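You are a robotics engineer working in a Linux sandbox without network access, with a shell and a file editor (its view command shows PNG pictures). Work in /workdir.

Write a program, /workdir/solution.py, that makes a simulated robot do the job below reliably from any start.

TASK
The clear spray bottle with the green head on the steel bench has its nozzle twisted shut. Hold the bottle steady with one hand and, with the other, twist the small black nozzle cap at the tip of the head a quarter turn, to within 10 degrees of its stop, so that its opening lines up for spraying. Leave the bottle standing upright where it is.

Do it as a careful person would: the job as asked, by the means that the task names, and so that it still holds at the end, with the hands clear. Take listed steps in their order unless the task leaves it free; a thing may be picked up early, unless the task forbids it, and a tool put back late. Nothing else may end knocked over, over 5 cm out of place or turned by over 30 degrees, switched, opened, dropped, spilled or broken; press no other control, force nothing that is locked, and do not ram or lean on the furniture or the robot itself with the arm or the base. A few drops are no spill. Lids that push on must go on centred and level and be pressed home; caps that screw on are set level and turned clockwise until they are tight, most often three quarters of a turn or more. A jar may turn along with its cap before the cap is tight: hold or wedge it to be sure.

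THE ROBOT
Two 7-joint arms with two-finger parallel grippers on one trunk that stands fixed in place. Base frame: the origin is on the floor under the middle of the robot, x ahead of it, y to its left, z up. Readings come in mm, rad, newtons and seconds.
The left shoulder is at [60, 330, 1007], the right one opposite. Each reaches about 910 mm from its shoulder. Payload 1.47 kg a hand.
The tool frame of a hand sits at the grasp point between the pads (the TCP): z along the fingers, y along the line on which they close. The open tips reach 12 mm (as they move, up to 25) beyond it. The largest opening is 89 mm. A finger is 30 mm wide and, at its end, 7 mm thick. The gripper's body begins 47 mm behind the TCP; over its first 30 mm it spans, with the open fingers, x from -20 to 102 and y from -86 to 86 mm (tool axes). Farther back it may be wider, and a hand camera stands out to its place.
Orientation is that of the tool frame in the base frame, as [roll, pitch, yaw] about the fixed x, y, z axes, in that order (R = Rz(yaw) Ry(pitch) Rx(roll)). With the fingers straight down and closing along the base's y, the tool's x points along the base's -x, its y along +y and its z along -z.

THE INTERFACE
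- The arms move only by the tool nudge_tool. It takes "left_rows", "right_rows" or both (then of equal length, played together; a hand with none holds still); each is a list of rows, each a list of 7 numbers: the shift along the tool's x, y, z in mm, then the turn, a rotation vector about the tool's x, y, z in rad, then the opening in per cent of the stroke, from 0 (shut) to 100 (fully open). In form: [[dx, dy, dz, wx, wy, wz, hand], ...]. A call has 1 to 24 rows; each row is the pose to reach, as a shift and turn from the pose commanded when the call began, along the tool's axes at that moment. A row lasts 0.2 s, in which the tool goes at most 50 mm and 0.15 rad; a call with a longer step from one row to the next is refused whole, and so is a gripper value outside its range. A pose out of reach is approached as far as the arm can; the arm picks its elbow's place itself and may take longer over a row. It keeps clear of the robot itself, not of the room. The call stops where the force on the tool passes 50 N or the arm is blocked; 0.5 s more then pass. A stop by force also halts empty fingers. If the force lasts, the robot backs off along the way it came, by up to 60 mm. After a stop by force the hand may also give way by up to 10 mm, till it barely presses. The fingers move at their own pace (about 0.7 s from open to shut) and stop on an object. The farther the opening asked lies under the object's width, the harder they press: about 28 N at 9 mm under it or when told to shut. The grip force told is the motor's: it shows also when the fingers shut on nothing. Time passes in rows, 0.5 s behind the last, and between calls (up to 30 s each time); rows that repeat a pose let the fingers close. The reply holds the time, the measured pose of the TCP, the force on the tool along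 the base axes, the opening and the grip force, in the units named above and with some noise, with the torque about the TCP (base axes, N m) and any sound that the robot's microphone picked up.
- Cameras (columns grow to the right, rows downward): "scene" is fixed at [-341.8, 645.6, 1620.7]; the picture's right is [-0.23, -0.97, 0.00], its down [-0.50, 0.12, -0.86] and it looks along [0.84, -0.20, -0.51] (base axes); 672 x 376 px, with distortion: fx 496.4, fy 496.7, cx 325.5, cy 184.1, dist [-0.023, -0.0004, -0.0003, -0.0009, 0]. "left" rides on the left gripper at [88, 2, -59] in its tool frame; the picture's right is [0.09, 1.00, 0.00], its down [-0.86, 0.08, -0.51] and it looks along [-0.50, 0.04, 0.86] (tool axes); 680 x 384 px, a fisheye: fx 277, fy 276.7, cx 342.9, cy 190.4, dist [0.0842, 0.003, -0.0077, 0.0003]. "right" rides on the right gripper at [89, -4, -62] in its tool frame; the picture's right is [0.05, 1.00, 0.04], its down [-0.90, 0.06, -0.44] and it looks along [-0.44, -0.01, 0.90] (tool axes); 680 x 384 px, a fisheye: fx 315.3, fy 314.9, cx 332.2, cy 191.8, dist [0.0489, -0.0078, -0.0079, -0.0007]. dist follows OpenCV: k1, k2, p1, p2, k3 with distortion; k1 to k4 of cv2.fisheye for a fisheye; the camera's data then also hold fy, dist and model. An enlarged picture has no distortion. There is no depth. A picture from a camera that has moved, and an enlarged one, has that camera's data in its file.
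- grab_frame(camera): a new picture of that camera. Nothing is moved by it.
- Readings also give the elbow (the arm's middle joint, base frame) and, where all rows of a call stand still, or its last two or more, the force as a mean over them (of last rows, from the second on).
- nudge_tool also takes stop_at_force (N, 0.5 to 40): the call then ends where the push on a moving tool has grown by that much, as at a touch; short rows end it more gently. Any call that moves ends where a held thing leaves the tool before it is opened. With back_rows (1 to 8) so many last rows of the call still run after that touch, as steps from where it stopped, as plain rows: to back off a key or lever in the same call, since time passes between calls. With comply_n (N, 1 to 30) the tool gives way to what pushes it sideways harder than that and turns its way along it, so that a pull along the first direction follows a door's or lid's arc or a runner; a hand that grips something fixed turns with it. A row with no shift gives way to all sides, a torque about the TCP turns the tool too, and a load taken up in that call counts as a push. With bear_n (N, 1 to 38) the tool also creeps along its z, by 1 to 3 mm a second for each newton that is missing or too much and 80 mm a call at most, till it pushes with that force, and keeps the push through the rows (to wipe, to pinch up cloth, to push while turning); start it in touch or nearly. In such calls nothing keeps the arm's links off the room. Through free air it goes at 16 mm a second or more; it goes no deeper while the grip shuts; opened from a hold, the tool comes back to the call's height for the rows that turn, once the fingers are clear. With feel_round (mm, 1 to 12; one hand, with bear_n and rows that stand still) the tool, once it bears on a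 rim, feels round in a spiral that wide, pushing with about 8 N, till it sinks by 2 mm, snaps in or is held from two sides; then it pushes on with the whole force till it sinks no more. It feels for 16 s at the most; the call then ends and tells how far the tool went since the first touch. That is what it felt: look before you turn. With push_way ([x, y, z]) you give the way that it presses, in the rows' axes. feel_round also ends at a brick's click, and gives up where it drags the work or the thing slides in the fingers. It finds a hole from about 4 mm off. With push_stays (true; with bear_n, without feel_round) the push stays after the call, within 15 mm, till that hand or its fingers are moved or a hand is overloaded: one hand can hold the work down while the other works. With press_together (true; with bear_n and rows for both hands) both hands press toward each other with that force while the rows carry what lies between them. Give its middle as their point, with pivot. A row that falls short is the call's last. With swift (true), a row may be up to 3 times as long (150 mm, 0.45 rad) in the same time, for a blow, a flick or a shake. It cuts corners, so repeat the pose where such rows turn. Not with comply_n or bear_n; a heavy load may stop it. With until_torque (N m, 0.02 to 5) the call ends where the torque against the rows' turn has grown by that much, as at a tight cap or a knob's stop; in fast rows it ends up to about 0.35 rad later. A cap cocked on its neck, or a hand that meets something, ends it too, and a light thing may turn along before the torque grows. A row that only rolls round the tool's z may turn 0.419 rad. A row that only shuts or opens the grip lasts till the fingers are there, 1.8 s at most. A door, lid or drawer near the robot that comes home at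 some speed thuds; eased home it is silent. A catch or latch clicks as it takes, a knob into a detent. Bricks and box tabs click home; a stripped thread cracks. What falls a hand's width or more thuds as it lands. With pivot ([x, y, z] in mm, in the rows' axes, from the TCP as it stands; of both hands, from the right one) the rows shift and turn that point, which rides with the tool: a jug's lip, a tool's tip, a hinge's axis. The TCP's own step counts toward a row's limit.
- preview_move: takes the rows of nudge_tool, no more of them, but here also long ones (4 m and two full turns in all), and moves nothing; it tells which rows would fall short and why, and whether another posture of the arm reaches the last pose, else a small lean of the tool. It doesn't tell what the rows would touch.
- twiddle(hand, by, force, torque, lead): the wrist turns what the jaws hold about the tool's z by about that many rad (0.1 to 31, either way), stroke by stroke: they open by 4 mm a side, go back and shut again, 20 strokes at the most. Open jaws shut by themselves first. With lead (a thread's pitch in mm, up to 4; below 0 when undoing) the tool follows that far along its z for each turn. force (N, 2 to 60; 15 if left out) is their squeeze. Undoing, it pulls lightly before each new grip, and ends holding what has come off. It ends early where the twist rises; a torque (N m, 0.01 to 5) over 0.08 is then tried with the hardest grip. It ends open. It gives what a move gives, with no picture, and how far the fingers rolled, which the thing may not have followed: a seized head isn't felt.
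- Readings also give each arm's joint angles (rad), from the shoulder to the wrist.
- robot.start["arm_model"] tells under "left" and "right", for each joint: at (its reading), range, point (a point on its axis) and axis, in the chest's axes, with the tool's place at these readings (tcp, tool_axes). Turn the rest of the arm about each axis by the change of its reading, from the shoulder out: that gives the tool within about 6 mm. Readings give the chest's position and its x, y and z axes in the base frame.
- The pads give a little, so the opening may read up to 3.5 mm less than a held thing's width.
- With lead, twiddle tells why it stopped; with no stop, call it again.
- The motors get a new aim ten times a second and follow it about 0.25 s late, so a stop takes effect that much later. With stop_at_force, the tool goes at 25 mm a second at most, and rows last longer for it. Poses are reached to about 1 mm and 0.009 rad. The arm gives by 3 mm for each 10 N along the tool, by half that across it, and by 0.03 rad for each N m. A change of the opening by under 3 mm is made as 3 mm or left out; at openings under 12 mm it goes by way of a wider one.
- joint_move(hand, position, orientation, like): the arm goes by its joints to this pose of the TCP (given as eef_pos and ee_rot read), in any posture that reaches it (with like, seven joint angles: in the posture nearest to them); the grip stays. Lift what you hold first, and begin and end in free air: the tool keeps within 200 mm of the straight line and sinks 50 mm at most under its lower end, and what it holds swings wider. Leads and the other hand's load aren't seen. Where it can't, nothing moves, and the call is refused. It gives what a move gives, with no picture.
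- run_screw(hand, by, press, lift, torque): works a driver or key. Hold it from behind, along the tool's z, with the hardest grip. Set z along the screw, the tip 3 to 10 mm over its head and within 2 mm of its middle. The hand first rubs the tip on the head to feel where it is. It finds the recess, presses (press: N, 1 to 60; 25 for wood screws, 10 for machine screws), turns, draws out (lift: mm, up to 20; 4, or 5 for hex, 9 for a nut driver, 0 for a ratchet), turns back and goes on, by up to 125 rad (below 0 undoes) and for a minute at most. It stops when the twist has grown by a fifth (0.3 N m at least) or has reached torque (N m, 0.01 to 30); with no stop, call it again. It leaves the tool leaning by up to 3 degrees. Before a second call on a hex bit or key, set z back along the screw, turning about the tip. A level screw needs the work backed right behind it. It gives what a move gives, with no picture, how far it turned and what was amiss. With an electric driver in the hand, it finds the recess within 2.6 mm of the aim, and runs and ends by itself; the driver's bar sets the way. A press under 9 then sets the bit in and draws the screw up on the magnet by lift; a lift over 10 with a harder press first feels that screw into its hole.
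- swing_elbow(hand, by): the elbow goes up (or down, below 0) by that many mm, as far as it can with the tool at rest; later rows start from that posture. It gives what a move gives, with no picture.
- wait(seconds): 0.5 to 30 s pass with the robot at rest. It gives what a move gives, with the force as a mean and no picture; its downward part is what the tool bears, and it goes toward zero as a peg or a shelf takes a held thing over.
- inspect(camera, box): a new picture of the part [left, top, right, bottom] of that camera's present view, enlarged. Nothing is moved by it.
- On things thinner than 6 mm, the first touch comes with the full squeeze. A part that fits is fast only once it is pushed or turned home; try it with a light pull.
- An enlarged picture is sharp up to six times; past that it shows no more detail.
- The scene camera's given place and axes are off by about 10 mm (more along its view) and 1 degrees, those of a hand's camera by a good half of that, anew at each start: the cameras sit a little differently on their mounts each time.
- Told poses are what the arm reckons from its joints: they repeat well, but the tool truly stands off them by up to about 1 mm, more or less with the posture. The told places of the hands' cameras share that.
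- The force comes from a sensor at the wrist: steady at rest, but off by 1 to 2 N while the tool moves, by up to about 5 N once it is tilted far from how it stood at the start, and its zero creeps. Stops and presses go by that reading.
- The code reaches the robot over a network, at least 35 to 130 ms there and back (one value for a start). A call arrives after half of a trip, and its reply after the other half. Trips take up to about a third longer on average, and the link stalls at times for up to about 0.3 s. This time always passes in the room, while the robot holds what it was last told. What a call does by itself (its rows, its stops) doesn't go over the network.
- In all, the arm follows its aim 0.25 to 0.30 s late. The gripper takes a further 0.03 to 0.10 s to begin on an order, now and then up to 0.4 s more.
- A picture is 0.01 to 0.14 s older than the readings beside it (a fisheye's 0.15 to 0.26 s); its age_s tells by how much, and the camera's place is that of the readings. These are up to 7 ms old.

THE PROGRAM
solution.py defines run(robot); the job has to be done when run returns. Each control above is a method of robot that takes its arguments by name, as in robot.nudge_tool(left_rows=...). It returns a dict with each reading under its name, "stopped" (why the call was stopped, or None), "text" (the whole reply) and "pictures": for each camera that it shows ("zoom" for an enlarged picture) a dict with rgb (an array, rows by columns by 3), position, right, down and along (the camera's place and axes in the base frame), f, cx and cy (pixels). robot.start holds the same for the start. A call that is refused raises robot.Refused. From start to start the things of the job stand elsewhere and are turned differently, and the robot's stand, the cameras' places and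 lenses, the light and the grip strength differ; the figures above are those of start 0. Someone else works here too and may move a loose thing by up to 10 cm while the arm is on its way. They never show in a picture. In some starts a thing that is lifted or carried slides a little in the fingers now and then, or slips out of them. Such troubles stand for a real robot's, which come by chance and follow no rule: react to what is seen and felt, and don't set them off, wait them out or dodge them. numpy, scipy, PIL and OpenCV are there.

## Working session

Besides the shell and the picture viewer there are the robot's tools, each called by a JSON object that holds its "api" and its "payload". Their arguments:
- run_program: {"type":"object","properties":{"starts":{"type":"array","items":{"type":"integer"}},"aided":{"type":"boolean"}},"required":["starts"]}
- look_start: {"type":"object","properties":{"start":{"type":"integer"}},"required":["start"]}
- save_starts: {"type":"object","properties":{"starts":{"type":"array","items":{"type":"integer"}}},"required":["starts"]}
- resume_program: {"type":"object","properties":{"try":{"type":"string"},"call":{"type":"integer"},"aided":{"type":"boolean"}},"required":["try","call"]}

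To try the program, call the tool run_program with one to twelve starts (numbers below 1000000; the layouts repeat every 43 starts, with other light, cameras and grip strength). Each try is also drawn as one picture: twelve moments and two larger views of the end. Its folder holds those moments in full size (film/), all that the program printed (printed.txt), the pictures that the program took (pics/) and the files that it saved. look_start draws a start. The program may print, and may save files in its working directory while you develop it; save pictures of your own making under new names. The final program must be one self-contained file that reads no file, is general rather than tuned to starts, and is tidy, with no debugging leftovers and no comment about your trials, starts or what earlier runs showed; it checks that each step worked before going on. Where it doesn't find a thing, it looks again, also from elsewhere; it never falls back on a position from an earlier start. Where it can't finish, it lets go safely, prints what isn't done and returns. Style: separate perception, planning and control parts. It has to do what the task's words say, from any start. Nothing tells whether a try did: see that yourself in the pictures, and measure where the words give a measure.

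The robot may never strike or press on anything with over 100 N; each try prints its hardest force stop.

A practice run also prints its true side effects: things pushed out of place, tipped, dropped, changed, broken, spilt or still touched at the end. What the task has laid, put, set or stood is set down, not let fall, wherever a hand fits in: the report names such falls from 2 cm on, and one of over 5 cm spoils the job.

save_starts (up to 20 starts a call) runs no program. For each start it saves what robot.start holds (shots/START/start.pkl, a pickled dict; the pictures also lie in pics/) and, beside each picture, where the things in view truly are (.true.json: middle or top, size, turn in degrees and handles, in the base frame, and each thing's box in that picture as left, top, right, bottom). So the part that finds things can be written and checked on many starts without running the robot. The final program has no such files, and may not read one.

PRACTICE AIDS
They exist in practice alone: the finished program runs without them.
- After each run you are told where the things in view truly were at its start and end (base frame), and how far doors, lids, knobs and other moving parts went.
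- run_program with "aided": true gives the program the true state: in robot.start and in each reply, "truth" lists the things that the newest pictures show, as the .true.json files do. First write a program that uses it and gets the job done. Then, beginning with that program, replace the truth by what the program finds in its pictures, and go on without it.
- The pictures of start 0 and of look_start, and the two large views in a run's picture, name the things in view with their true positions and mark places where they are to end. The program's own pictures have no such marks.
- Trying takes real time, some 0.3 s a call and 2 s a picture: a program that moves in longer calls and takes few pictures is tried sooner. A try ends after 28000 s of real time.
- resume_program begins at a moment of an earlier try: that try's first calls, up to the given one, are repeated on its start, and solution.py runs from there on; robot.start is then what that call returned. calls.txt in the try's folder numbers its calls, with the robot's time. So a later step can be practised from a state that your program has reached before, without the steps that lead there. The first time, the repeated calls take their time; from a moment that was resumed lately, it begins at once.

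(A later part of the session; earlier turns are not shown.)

{"api": "run_program", "payload": {"starts": [1069,1070,1071,1072,1073,1074,1075,1076,1077]}}

```text
start 1069: the program ran to its end; ended at 130 s after 139 calls; force stops 0; side effects: none; picture: runs/034_start1069/film.png
truly, at the start (base frame, mm): spray bottle middle [644.0, 81.0, 1032.0], turned 50.0 degrees; spray nozzle middle [590.0, 87.0, 1197.0], turned to 0.0 degrees (shut 0.0, open 90.0); spray trigger middle [609.0, 85.0, 1166.0], turned to -0.0 degrees (shut 0.0, open 20.0); spray head middle [639.0, 82.0, 1174.0], turned 50.0 degrees
truly, at the end (base frame, mm): spray bottle middle [645.0, 81.0, 1032.0], turned 50.0 degrees; spray nozzle middle [591.0, 87.0, 1197.0], turned to 90.0 degrees (shut 0.0, open 90.0); spray trigger middle [610.0, 85.0, 1166.0], turned to -0.0 degrees (shut 0.0, open 20.0); spray head middle [640.0, 82.0, 1174.0], turned 50.0 degrees
truly, parts that move: spray nozzle turns from 0 (shut) to 90 (open) degrees: 0 at the start, 0 to 90 on the way, 90 at the end; spray trigger turns from 0 (shut) to 20 (open) degrees: -0 at the start, -0 to -0 on the way, -0 at the end

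start 1070: the program ran to its end; ended at 132 s after 139 calls; force stops 0; side effects: none; picture: runs/034_start1070/film.png
truly, at the start (base frame, mm): spray bottle middle [656.0, -5.0, 1032.0], turned -12.0 degrees; spray nozzle middle [636.0, 46.0, 1198.0], turned to 0.0 degrees (shut 0.0, open 90.0); spray trigger middle [643.0, 29.0, 1167.0], turned to -0.0 degrees (shut 0.0, open 20.0); spray head middle [654.0, 0.0, 1175.0], turned -12.0 degrees
truly, at the end (base frame, mm): spray bottle middle [657.0, -5.0, 1032.0], turned -12.0 degrees; spray nozzle middle [636.0, 45.0, 1198.0], turned to 90.0 degrees (shut 0.0, open 90.0); spray trigger middle [643.0, 28.0, 1167.0], turned to -0.0 degrees (shut 0.0, open 20.0); spray head middle [655.0, 0.0, 1175.0], turned -12.0 degrees
truly, parts that move: spray nozzle turns from 0 (shut) to 90 (open) degrees: 0 at the start, 0 to 90 on the way, 90 at the end; spray trigger turns from 0 (shut) to 20 (open) degrees: -0 at the start, -0 to -0 on the way, -0 at the end

start 1071: the program ran to its end; ended at 151 s after 156 calls; force stops 0; side effects: none; picture: runs/034_start1071/film.png
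truly, at the start (base frame, mm): spray bottle middle [591.0, -136.0, 999.0], turned -58.0 degrees; spray nozzle middle [612.0, -88.0, 1159.0], turned to 0.0 degrees (shut 0.0, open 90.0); spray head middle [593.0, -131.0, 1137.0], turned -58.0 degrees; spray trigger middle [605.0, -104.0, 1129.0], turned to -0.0 degrees (shut 0.0, open 20.0)
truly, at the end (base frame, mm): spray bottle middle [592.0, -135.0, 999.0], turned -58.0 degrees; spray nozzle middle [613.0, -87.0, 1159.0], turned to 90.0 degrees (shut 0.0, open 90.0); spray head middle [594.0, -130.0, 1137.0], turned -58.0 degrees; spray trigger middle [606.0, -103.0, 1129.0], turned to -0.0 degrees (shut 0.0, open 20.0)
truly, parts that move: spray nozzle turns from 0 (shut) to 90 (open) degrees: 0 at the start, 0 to 90 on the way, 90 at the end; spray trigger turns from 0 (shut) to 20 (open) degrees: -0 at the start, -0 to -0 on the way, -0 at the end

start 1072: the program ran to its end; ended at 153 s after 140 calls; force stops 0; side effects: none; picture: runs/034_start1072/film.png
truly, at the start (base frame, mm): spray bottle middle [617.0, -158.0, 1028.0], turned 36.0 degrees; spray nozzle middle [566.0, -140.0, 1191.0], turned to 0.0 degrees (shut 0.0, open 90.0); spray trigger middle [584.0, -146.0, 1161.0], turned to -0.0 degrees (shut 0.0, open 20.0); spray head middle [612.0, -156.0, 1169.0], turned 36.0 degrees
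truly, at the end (base frame, mm): spray bottle middle [617.0, -157.0, 1028.0], turned 36.0 degrees; spray nozzle middle [566.0, -139.0, 1191.0], turned to 90.0 degrees (shut 0.0, open 90.0); spray trigger middle [584.0, -145.0, 1161.0], turned to -0.0 degrees (shut 0.0, open 20.0); spray head middle [612.0, -155.0, 1169.0], turned 36.0 degrees
truly, parts that move: spray nozzle turns from 0 (shut) to 90 (open) degrees: 0 at the start, 0 to 90 on the way, 90 at the end; spray trigger turns from 0 (shut) to 20 (open) degrees: -0 at the start, -0 to -0 on the way, -0 at the end

start 1073: the program ran to its end; ended at 146 s after 139 calls; force stops 0; side effects: none; picture: runs/034_start1073/film.png
truly, at the start (base frame, mm): spray bottle middle [587.0, -13.0, 1012.0], turned 17.0 degrees; spray nozzle middle [545.0, 21.0, 1175.0], turned to 0.0 degrees (shut 0.0, open 90.0); spray trigger middle [559.0, 10.0, 1145.0], turned to -0.0 degrees (shut 0.0, open 20.0); spray head middle [582.0, -9.0, 1153.0], turned 17.0 degrees
truly, at the end (base frame, mm): spray bottle middle [587.0, -14.0, 1012.0], turned 17.0 degrees; spray nozzle middle [546.0, 21.0, 1175.0], turned to 90.0 degrees (shut 0.0, open 90.0); spray head middle [583.0, -10.0, 1153.0], turned 17.0 degrees; spray trigger middle [560.0, 9.0, 1145.0], turned to -0.0 degrees (shut 0.0, open 20.0)
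truly, parts that move: spray nozzle turns from 0 (shut) to 90 (open) degrees: 0 at the start, 0 to 90 on the way, 90 at the end; spray trigger turns from 0 (shut) to 20 (open) degrees: -0 at the start, -0 to -0 on the way, -0 at the end

start 1074: the program ran to its end; ended at 142 s after 158 calls; force stops 0; side effects: none; picture: runs/034_start1074/film.png
truly, at the start (base frame, mm): spray bottle middle [736.0, -74.0, 1033.0], turned -12.0 degrees; spray nozzle middle [716.0, -23.0, 1199.0], turned to 0.0 degrees (shut 0.0, open 90.0)
truly, at the end (base frame, mm): spray bottle middle [736.0, -75.0, 1033.0], turned -12.0 degrees; spray nozzle middle [716.0, -24.0, 1199.0], turned to 90.0 degrees (shut 0.0, open 90.0); spray head middle [734.0, -70.0, 1176.0], turned -12.0 degrees; spray trigger middle [723.0, -41.0, 1168.0], turned to -0.0 degrees (shut 0.0, open 20.0)
truly, parts that move: spray nozzle turns from 0 (shut) to 90 (open) degrees: 0 at the start, 0 to 90 on the way, 90 at the end; spray trigger turns from 0 (shut) to 20 (open) degrees: -0 at the start, -0 to -0 on the way, -0 at the end

start 1075: the program ran to its end; ended at 568 s after 684 calls; force stops 0; side effects: none; picture: runs/034_start1075/film.png
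truly, at the start (base frame, mm): spray bottle middle [524.0, 858.0, 939.0], turned 106.0 degrees; spray nozzle middle [492.0, 820.0, 1089.0], turned to 0.0 degrees (shut 0.0, open 90.0)
truly, at the end (base frame, mm): spray bottle middle [525.0, 858.0, 939.0], turned 107.0 degrees; spray nozzle middle [493.0, 820.0, 1089.0], turned to 90.0 degrees (shut 0.0, open 90.0)
truly, parts that move: spray nozzle turns from 0 (shut) to 90 (open) degrees: 0 at the start, 0 to 90 on the way, 90 at the end; spray trigger turns from 0 (shut) to 20 (open) degrees: -0 at the start, -0 to -0 on the way, -0 at the end; steel bench drawer slides from 0 (shut) to 585 (open) mm: 0 at the start, 0 to 0 on the way, 0 at the end; pump bottle of dish soap pump slides from 0 (shut) to 13 (open) mm: -0 at the start, -0 to -0 on the way, -0 at the end
Trying again: the bottle slipped in the fingers.
Trying again: the bottle slipped in the fingers.
Trying again: the bottle slipped in the fingers.

start 1076: the program ran to its end; ended at 153 s after 157 calls; force stops 0; side effects: none; picture: runs/034_start1076/film.png
truly, at the start (base frame, mm): spray bottle middle [748.0, 136.0, 931.0], turned 14.0 degrees; spray nozzle middle [711.0, 170.0, 1080.0], turned to 0.0 degrees (shut 0.0, open 90.0)
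truly, at the end (base frame, mm): spray bottle middle [748.0, 137.0, 931.0], turned 13.0 degrees; spray nozzle middle [712.0, 171.0, 1080.0], turned to 90.0 degrees (shut 0.0, open 90.0)
truly, parts that move: spray nozzle turns from 0 (shut) to 90 (open) degrees: 0 at the start, 0 to 90 on the way, 90 at the end; spray trigger turns from 0 (shut) to 20 (open) degrees: -0 at the start, -0 to -0 on the way, -0 at the end; steel bench drawer slides from 0 (shut) to 581 (open) mm: 0 at the start, 0 to 0 on the way, 0 at the end

start 1077: the program ran to its end; ended at 141 s after 144 calls; force stops 0; side effects: none; picture: runs/034_start1077/film.png
truly, at the start (base frame, mm): spray bottle middle [564.0, 130.0, 1020.0], turned 21.0 degrees; spray nozzle middle [520.0, 161.0, 1184.0], turned to 0.0 degrees (shut 0.0, open 90.0); spray head middle [560.0, 134.0, 1161.0], turned 21.0 degrees; spray trigger middle [535.0, 151.0, 1153.0], turned to -0.0 degrees (shut 0.0, open 20.0)
truly, at the end (base frame, mm): spray bottle middle [564.0, 133.0, 1020.0], turned 21.0 degrees; spray nozzle middle [520.0, 164.0, 1184.0], turned to 90.0 degrees (shut 0.0, open 90.0); spray trigger middle [535.0, 154.0, 1153.0], turned to -0.0 degrees (shut 0.0, open 20.0); spray head middle [560.0, 136.0, 1161.0], turned 21.0 degrees
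truly, parts that move: spray nozzle turns from 0 (shut) to 90 (open) degrees: 0 at the start, 0 to 90 on the way, 90 at the end; spray trigger turns from 0 (shut) to 20 (open) degrees: -0 at the start, -0 to -0 on the way, -0 at the end
```

{"api": "run_program", "payload": {"starts": [1078,1079,1080,1081,1082,1083,1084,1085,1086,1087]}}

```text
start 1078: the program ran to its end; ended at 120 s after 138 calls; force stops 0; side effects: none; picture: runs/035_start1078/film.png
truly, at the start (base frame, mm): spray bottle middle [793.0, 24.0, 925.0], turned 52.0 degrees; spray nozzle middle [744.0, 28.0, 1072.0], turned to 0.0 degrees (shut 0.0, open 90.0)
truly, at the end (base frame, mm): spray bottle middle [793.0, 24.0, 925.0], turned 51.0 degrees; spray nozzle middle [745.0, 28.0, 1072.0], turned to 89.8 degrees (shut 0.0, open 90.0); clean paper cup middle [828.0, -378.0, 1318.0], turned -52.0 degrees
truly, parts that move: spray nozzle turns from 0 (shut) to 90 (open) degrees: 0 at the start, 0 to 89.8 on the way, 89.8 at the end; spray trigger turns from 0 (shut) to 20 (open) degrees: -0 at the start, -0 to -0 on the way, -0 at the end; steel bench drawer slides from 0 (shut) to 575 (open) mm: 0 at the start, 0 to 0 on the way, 0 at the end

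start 1079: the program ran to its end; ended at 175 s after 183 calls; force stops 0; side effects: none; picture: runs/035_start1079/film.png
truly, at the start (base frame, mm): spray bottle middle [469.0, -321.0, 931.0], turned -82.0 degrees; spray nozzle middle [506.0, -289.0, 1080.0], turned to 0.0 degrees (shut 0.0, open 90.0); spray head middle [473.0, -318.0, 1060.0], turned -82.0 degrees; spray trigger middle [493.0, -300.0, 1052.0], turned to -0.0 degrees (shut 0.0, open 20.0); sponge middle [488.0, -531.0, 829.0]; dryer start button middle [541.0, -843.0, 1138.0], slid to -0.0 (shut 0.0, open 4.0)
truly, at the end (base frame, mm): spray bottle middle [469.0, -322.0, 931.0], turned -82.0 degrees; spray nozzle middle [505.0, -289.0, 1080.0], turned to 90.0 degrees (shut 0.0, open 90.0); spray head middle [472.0, -318.0, 1060.0], turned -82.0 degrees; spray trigger middle [493.0, -300.0, 1052.0], turned to -0.0 degrees (shut 0.0, open 20.0)
truly, parts that move: spray nozzle turns from 0 (shut) to 90 (open) degrees: 0 at the start, 0 to 90 on the way, 90 at the end; spray trigger turns from 0 (shut) to 20 (open) degrees: -0 at the start, -0 to -0 on the way, -0 at the end; dryer start button slides from 0 (shut) to 4 (open) mm: -0 at the start, -0 to -0 on the way, -0 at the end

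start 1080: the program ran to its end; ended at 127 s after 133 calls; force stops 0; side effects: none; picture: runs/035_start1080/film.png
truly, at the start (base frame, mm): spray bottle middle [792.0, -60.0, 913.0], turned -14.0 degrees; spray nozzle middle [775.0, -14.0, 1060.0], turned to 0.0 degrees (shut 0.0, open 90.0)
truly, at the end (base frame, mm): spray bottle middle [793.0, -59.0, 913.0], turned -14.0 degrees; spray nozzle middle [776.0, -13.0, 1060.0], turned to 90.0 degrees (shut 0.0, open 90.0)
truly, parts that move: spray nozzle turns from 0 (shut) to 90 (open) degrees: 0 at the start, 0 to 90 on the way, 90 at the end; spray trigger turns from 0 (shut) to 20 (open) degrees: -0 at the start, -0 to -0 on the way, -0 at the end; steel bench drawer slides from 0 (shut) to 573 (open) mm: 0 at the start, 0 to 0 on the way, 0 at the end

start 1081: the program ran to its end; ended at 160 s after 181 calls; force stops 0; side effects: none; picture: runs/035_start1081/film.png
truly, at the start (base frame, mm): spray bottle middle [824.0, -81.0, 938.0], turned 57.0 degrees; spray nozzle middle [774.0, -82.0, 1089.0], turned to 0.0 degrees (shut 0.0, open 90.0)
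truly, at the end (base frame, mm): spray bottle middle [823.0, -80.0, 938.0], turned 57.0 degrees; spray nozzle middle [773.0, -81.0, 1089.0], turned to 89.9 degrees (shut 0.0, open 90.0); dryer start button middle [680.0, -690.0, 1148.0], slid to -0.0 (shut 0.0, open 4.0)
truly, parts that move: spray nozzle turns from 0 (shut) to 90 (open) degrees: 0 at the start, 0 to 89.9 on the way, 89.9 at the end; dryer start button slides from 0 (shut) to 4 (open) mm: -0 at the start, -0 to -0 on the way, -0 at the end; spray trigger turns from 0 (shut) to 20 (open) degrees: -0 at the start, -0 to -0 on the way, -0 at the end; steel bench drawer slides from 0 (shut) to 588 (open) mm: 0 at the start, 0 to 0 on the way, 0 at the end

start 1082: the program ran to its end; ended at 265 s after 300 calls; force stops 0; side effects: none; picture: runs/035_start1082/film.png
truly, at the start (base frame, mm): spray bottle middle [781.0, 124.0, 917.0], turned -43.0 degrees; spray nozzle middle [789.0, 172.0, 1064.0], turned to 0.0 degrees (shut 0.0, open 90.0)
truly, at the end (base frame, mm): spray bottle middle [779.0, 125.0, 917.0], turned -42.0 degrees; spray nozzle middle [786.0, 173.0, 1064.0], turned to 90.0 degrees (shut 0.0, open 90.0)
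truly, parts that move: spray nozzle turns from 0 (shut) to 90 (open) degrees: 0 at the start, 0 to 90 on the way, 90 at the end; dryer start button slides from 0 (shut) to 4 (open) mm: -0 at the start, -0 to -0 on the way, -0 at the end; spray trigger turns from 0 (shut) to 20 (open) degrees: -0 at the start, -0 to -0 on the way, -0 at the end; steel bench drawer slides from 0 (shut) to 569 (open) mm: 0 at the start, 0 to 0 on the way, 0 at the end

start 1083: the program ran to its end; ended at 131 s after 136 calls; force stops 0; side effects: none; picture: runs/035_start1083/film.png
truly, at the start (base frame, mm): spray bottle middle [559.0, -30.0, 1041.0], turned -8.0 degrees; spray nozzle middle [535.0, 20.0, 1209.0], turned to 0.0 degrees (shut 0.0, open 90.0); spray head middle [556.0, -25.0, 1186.0], turned -8.0 degrees; spray trigger middle [543.0, 3.0, 1178.0], turned to -0.0 degrees (shut 0.0, open 20.0)
truly, at the end (base frame, mm): spray bottle middle [559.0, -31.0, 1041.0], turned -8.0 degrees; spray nozzle middle [535.0, 19.0, 1209.0], turned to 90.0 degrees (shut 0.0, open 90.0); spray head middle [557.0, -26.0, 1186.0], turned -8.0 degrees; spray trigger middle [543.0, 2.0, 1178.0], turned to -0.0 degrees (shut 0.0, open 20.0)
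truly, parts that move: spray nozzle turns from 0 (shut) to 90 (open) degrees: 0 at the start, 0 to 90 on the way, 90 at the end; spray trigger turns from 0 (shut) to 20 (open) degrees: -0 at the start, -0 to -0 on the way, -0 at the end

start 1084: the program ran to its end; ended at 142 s after 139 calls; force stops 0; side effects: none; picture: runs/035_start1084/film.png
truly, at the start (base frame, mm): spray bottle middle [681.0, 43.0, 936.0], turned 39.0 degrees; spray nozzle middle [634.0, 58.0, 1086.0], turned to 0.0 degrees (shut 0.0, open 90.0); spray trigger middle [650.0, 53.0, 1058.0], turned to -0.0 degrees (shut 0.0, open 20.0); spray head middle [677.0, 45.0, 1066.0], turned 39.0 degrees
truly, at the end (base frame, mm): spray bottle middle [680.0, 45.0, 936.0], turned 39.0 degrees; spray nozzle middle [633.0, 59.0, 1086.0], turned to 90.0 degrees (shut 0.0, open 90.0); spray trigger middle [649.0, 54.0, 1058.0], turned to -0.0 degrees (shut 0.0, open 20.0); spray head middle [675.0, 46.0, 1066.0], turned 39.0 degrees
truly, parts that move: spray nozzle turns from 0 (shut) to 90 (open) degrees: 0 at the start, 0 to 90 on the way, 90 at the end; spray trigger turns from 0 (shut) to 20 (open) degrees: -0 at the start, -0 to -0 on the way, -0 at the end

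start 1085: the program ran to its end; ended at 145 s after 141 calls; force stops 0; side effects: none; picture: runs/035_start1085/film.png
truly, at the start (base frame, mm): spray bottle middle [588.0, -73.0, 1035.0], turned 66.0 degrees; spray nozzle middle [534.0, -82.0, 1202.0], turned to 0.0 degrees (shut 0.0, open 90.0); spray trigger middle [552.0, -79.0, 1170.0], turned to -0.0 degrees (shut 0.0, open 20.0); spray head middle [582.0, -74.0, 1179.0], turned 66.0 degrees
truly, at the end (base frame, mm): spray bottle middle [587.0, -73.0, 1035.0], turned 66.0 degrees; spray nozzle middle [533.0, -82.0, 1202.0], turned to 90.0 degrees (shut 0.0, open 90.0); spray trigger middle [551.0, -79.0, 1170.0], turned to -0.0 degrees (shut 0.0, open 20.0); spray head middle [581.0, -74.0, 1179.0], turned 66.0 degrees
truly, parts that move: spray nozzle turns from 0 (shut) to 90 (open) degrees: 0 at the start, 0 to 90 on the way, 90 at the end; spray trigger turns from 0 (shut) to 20 (open) degrees: -0 at the start, -0 to -0 on the way, -0 at the end

start 1086: the program ran to its end; ended at 161 s after 180 calls; force stops 0; side effects: none; picture: runs/035_start1086/film.png
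truly, at the start (base frame, mm): spray bottle middle [547.0, -91.0, 920.0], turned -25.0 degrees; spray nozzle middle [539.0, -43.0, 1067.0], turned to 0.0 degrees (shut 0.0, open 90.0); spray head middle [546.0, -86.0, 1047.0], turned -25.0 degrees; spray trigger middle [542.0, -59.0, 1040.0], turned to -0.0 degrees (shut 0.0, open 20.0)
truly, at the end (base frame, mm): spray bottle middle [547.0, -91.0, 920.0], turned -25.0 degrees; spray nozzle middle [539.0, -43.0, 1067.0], turned to 90.0 degrees (shut 0.0, open 90.0); spray head middle [546.0, -86.0, 1047.0], turned -25.0 degrees; spray trigger middle [542.0, -60.0, 1040.0], turned to -0.0 degrees (shut 0.0, open 20.0)
truly, parts that move: spray nozzle turns from 0 (shut) to 90 (open) degrees: 0 at the start, 0 to 90 on the way, 90 at the end; spray trigger turns from 0 (shut) to 20 (open) degrees: -0 at the start, -0 to -0 on the way, -0 at the end

start 1087: the program ran to its end; ended at 134 s after 138 calls; force stops 0; side effects: none; picture: runs/035_start1087/film.png
truly, at the start (base frame, mm): spray bottle middle [705.0, -199.0, 908.0], turned -16.0 degrees; spray nozzle middle [690.0, -153.0, 1053.0], turned to 0.0 degrees (shut 0.0, open 90.0); spray trigger middle [695.0, -169.0, 1026.0], turned to -0.0 degrees (shut 0.0, open 20.0); spray head middle [704.0, -194.0, 1033.0], turned -16.0 degrees
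truly, at the end (base frame, mm): spray bottle middle [705.0, -198.0, 908.0], turned -16.0 degrees; spray nozzle middle [691.0, -153.0, 1053.0], turned to 90.0 degrees (shut 0.0, open 90.0); spray head middle [704.0, -193.0, 1033.0], turned -16.0 degrees; spray trigger middle [696.0, -168.0, 1026.0], turned to -0.0 degrees (shut 0.0, open 20.0)
truly, parts that move: spray nozzle turns from 0 (shut) to 90 (open) degrees: 0 at the start, 0 to 90 on the way, 90 at the end; spray trigger turns from 0 (shut) to 20 (open) degrees: -0 at the start, -0 to -0 on the way, -0 at the end; dryer start button slides from 0 (shut) to 4 (open) mm: -0 at the start, -0 to -0 on the way, -0 at the end; steel bench drawer slides from 0 (shut) to 562 (open) mm: 0 at the start, 0 to 0 on the way, 0 at the end
```

View /workdir/runs/034_start1075/film.png

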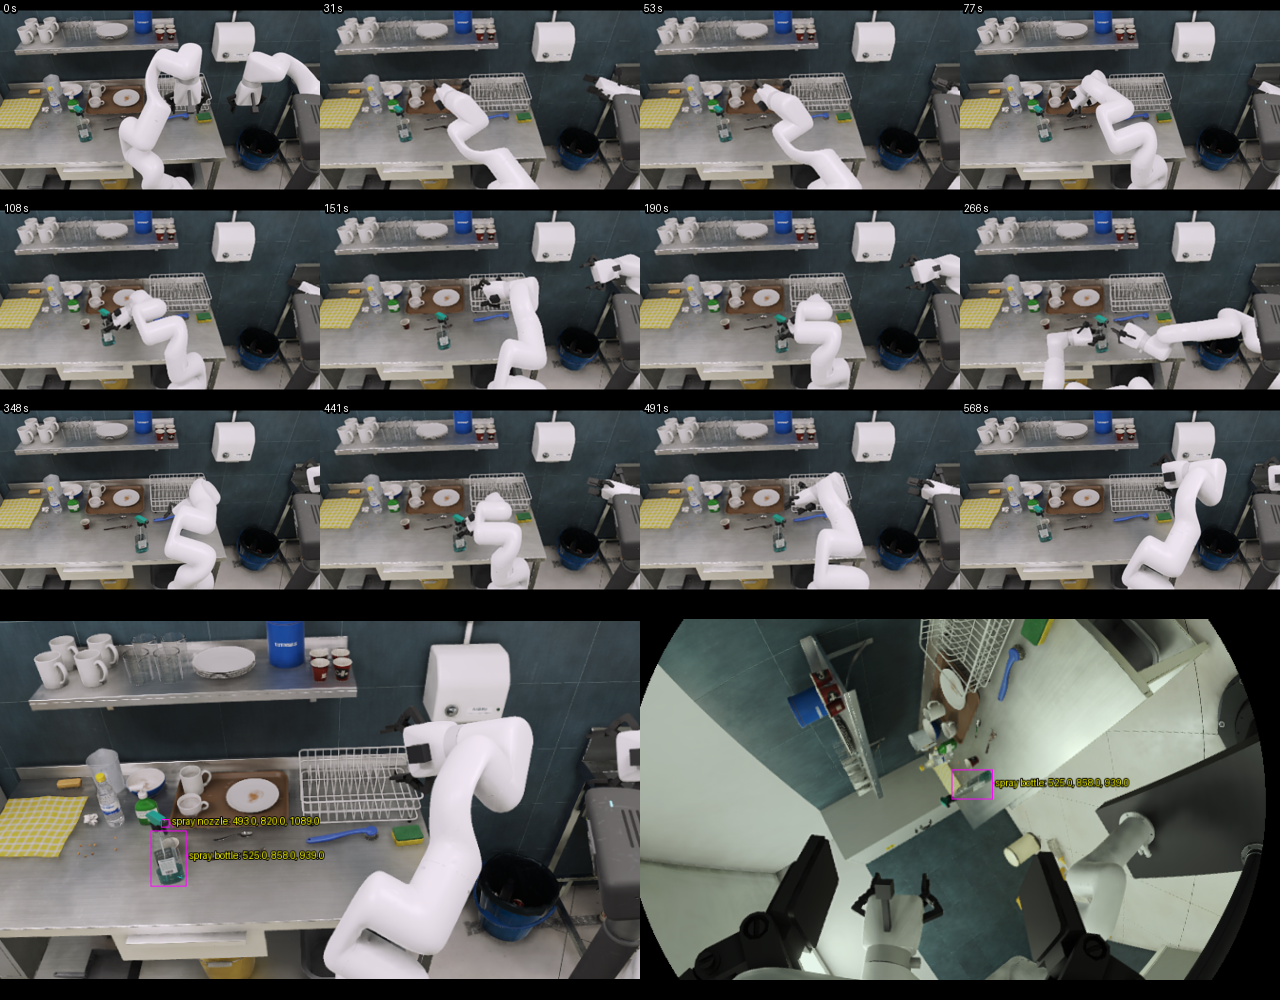

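View /workdir/runs/035_start1087/film.png

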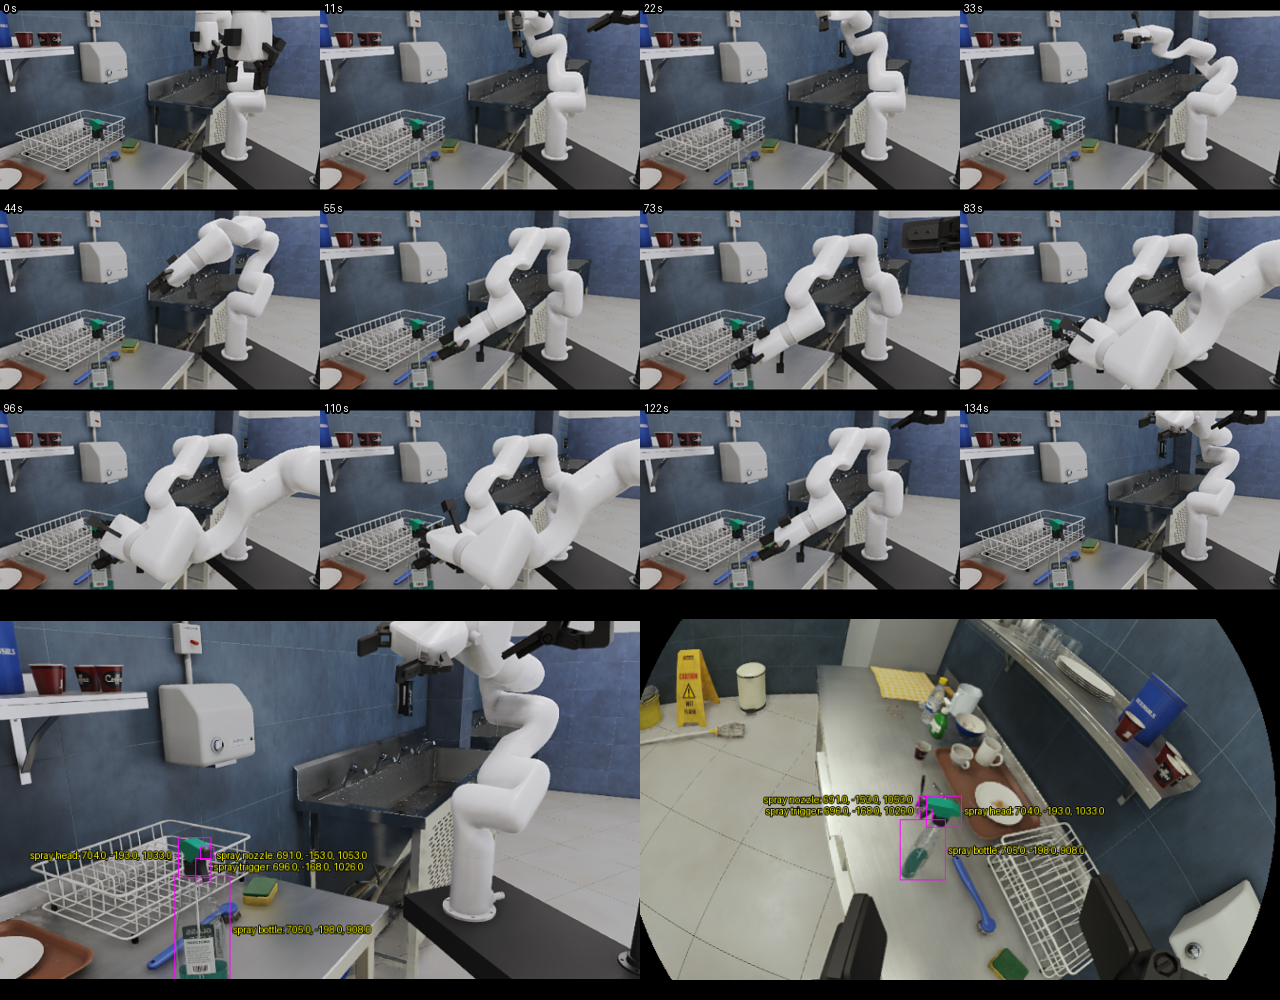

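```bash
cd /workdir && cmp dev/clean.py solution.py && echo same; grep -H . runs/03[2-5]_*/printed.txt; grep -n -E '^(import|from) ' solution.py; grep -n '#' solution.py | grep -v -- '-----'; awk 'length>120' solution.py | wc -l
```

```text
same
runs/034_start1075/printed.txt:Trying again: the bottle slipped in the fingers.
runs/034_start1075/printed.txt:Trying again: the bottle slipped in the fingers.
runs/034_start1075/printed.txt:Trying again: the bottle slipped in the fingers.
6:from dataclasses import dataclass, replace
7:from itertools import product
9:import cv2
10:import numpy as np
11:from scipy.ndimage import gaussian_filter1d
12:from scipy.optimize import least_squares
13:from scipy.spatial.distance import cdist
14:from scipy.spatial.transform import Rotation, Slerp
29:# Geometry
95:# Perception
98:# The bottle's model at relative size 1.
332:            # The green ends at the outline, except on faces seen so flat that they mirror the room.
424:            # Blur swells a whole outline, and neighbouring rays err alike.
551:# Planning
555:HOLD_SHORT = 12.0  # how far the TCP stays before the bottle's axis
556:HOLD_STYLES = np.array([(28, 180), (20, 180), (10, 180), (10, 0), (2, 0)]) * DEG  # dip, roll
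558:TWIST_STYLES = np.array([(-90, 90), (0, 90), (90, 180)]) * DEG  # roll to grip with, further roll to look with
562:# The robot's bulk as balls (x, y, z, radius); those of the hand are in its tool frame.
961:# Control
1087:    # Finding the bottle
1151:    # Moving about
1188:    # Holding the bottle
1265:    # Twisting the cap
1319:    # The steps of the job
0
```

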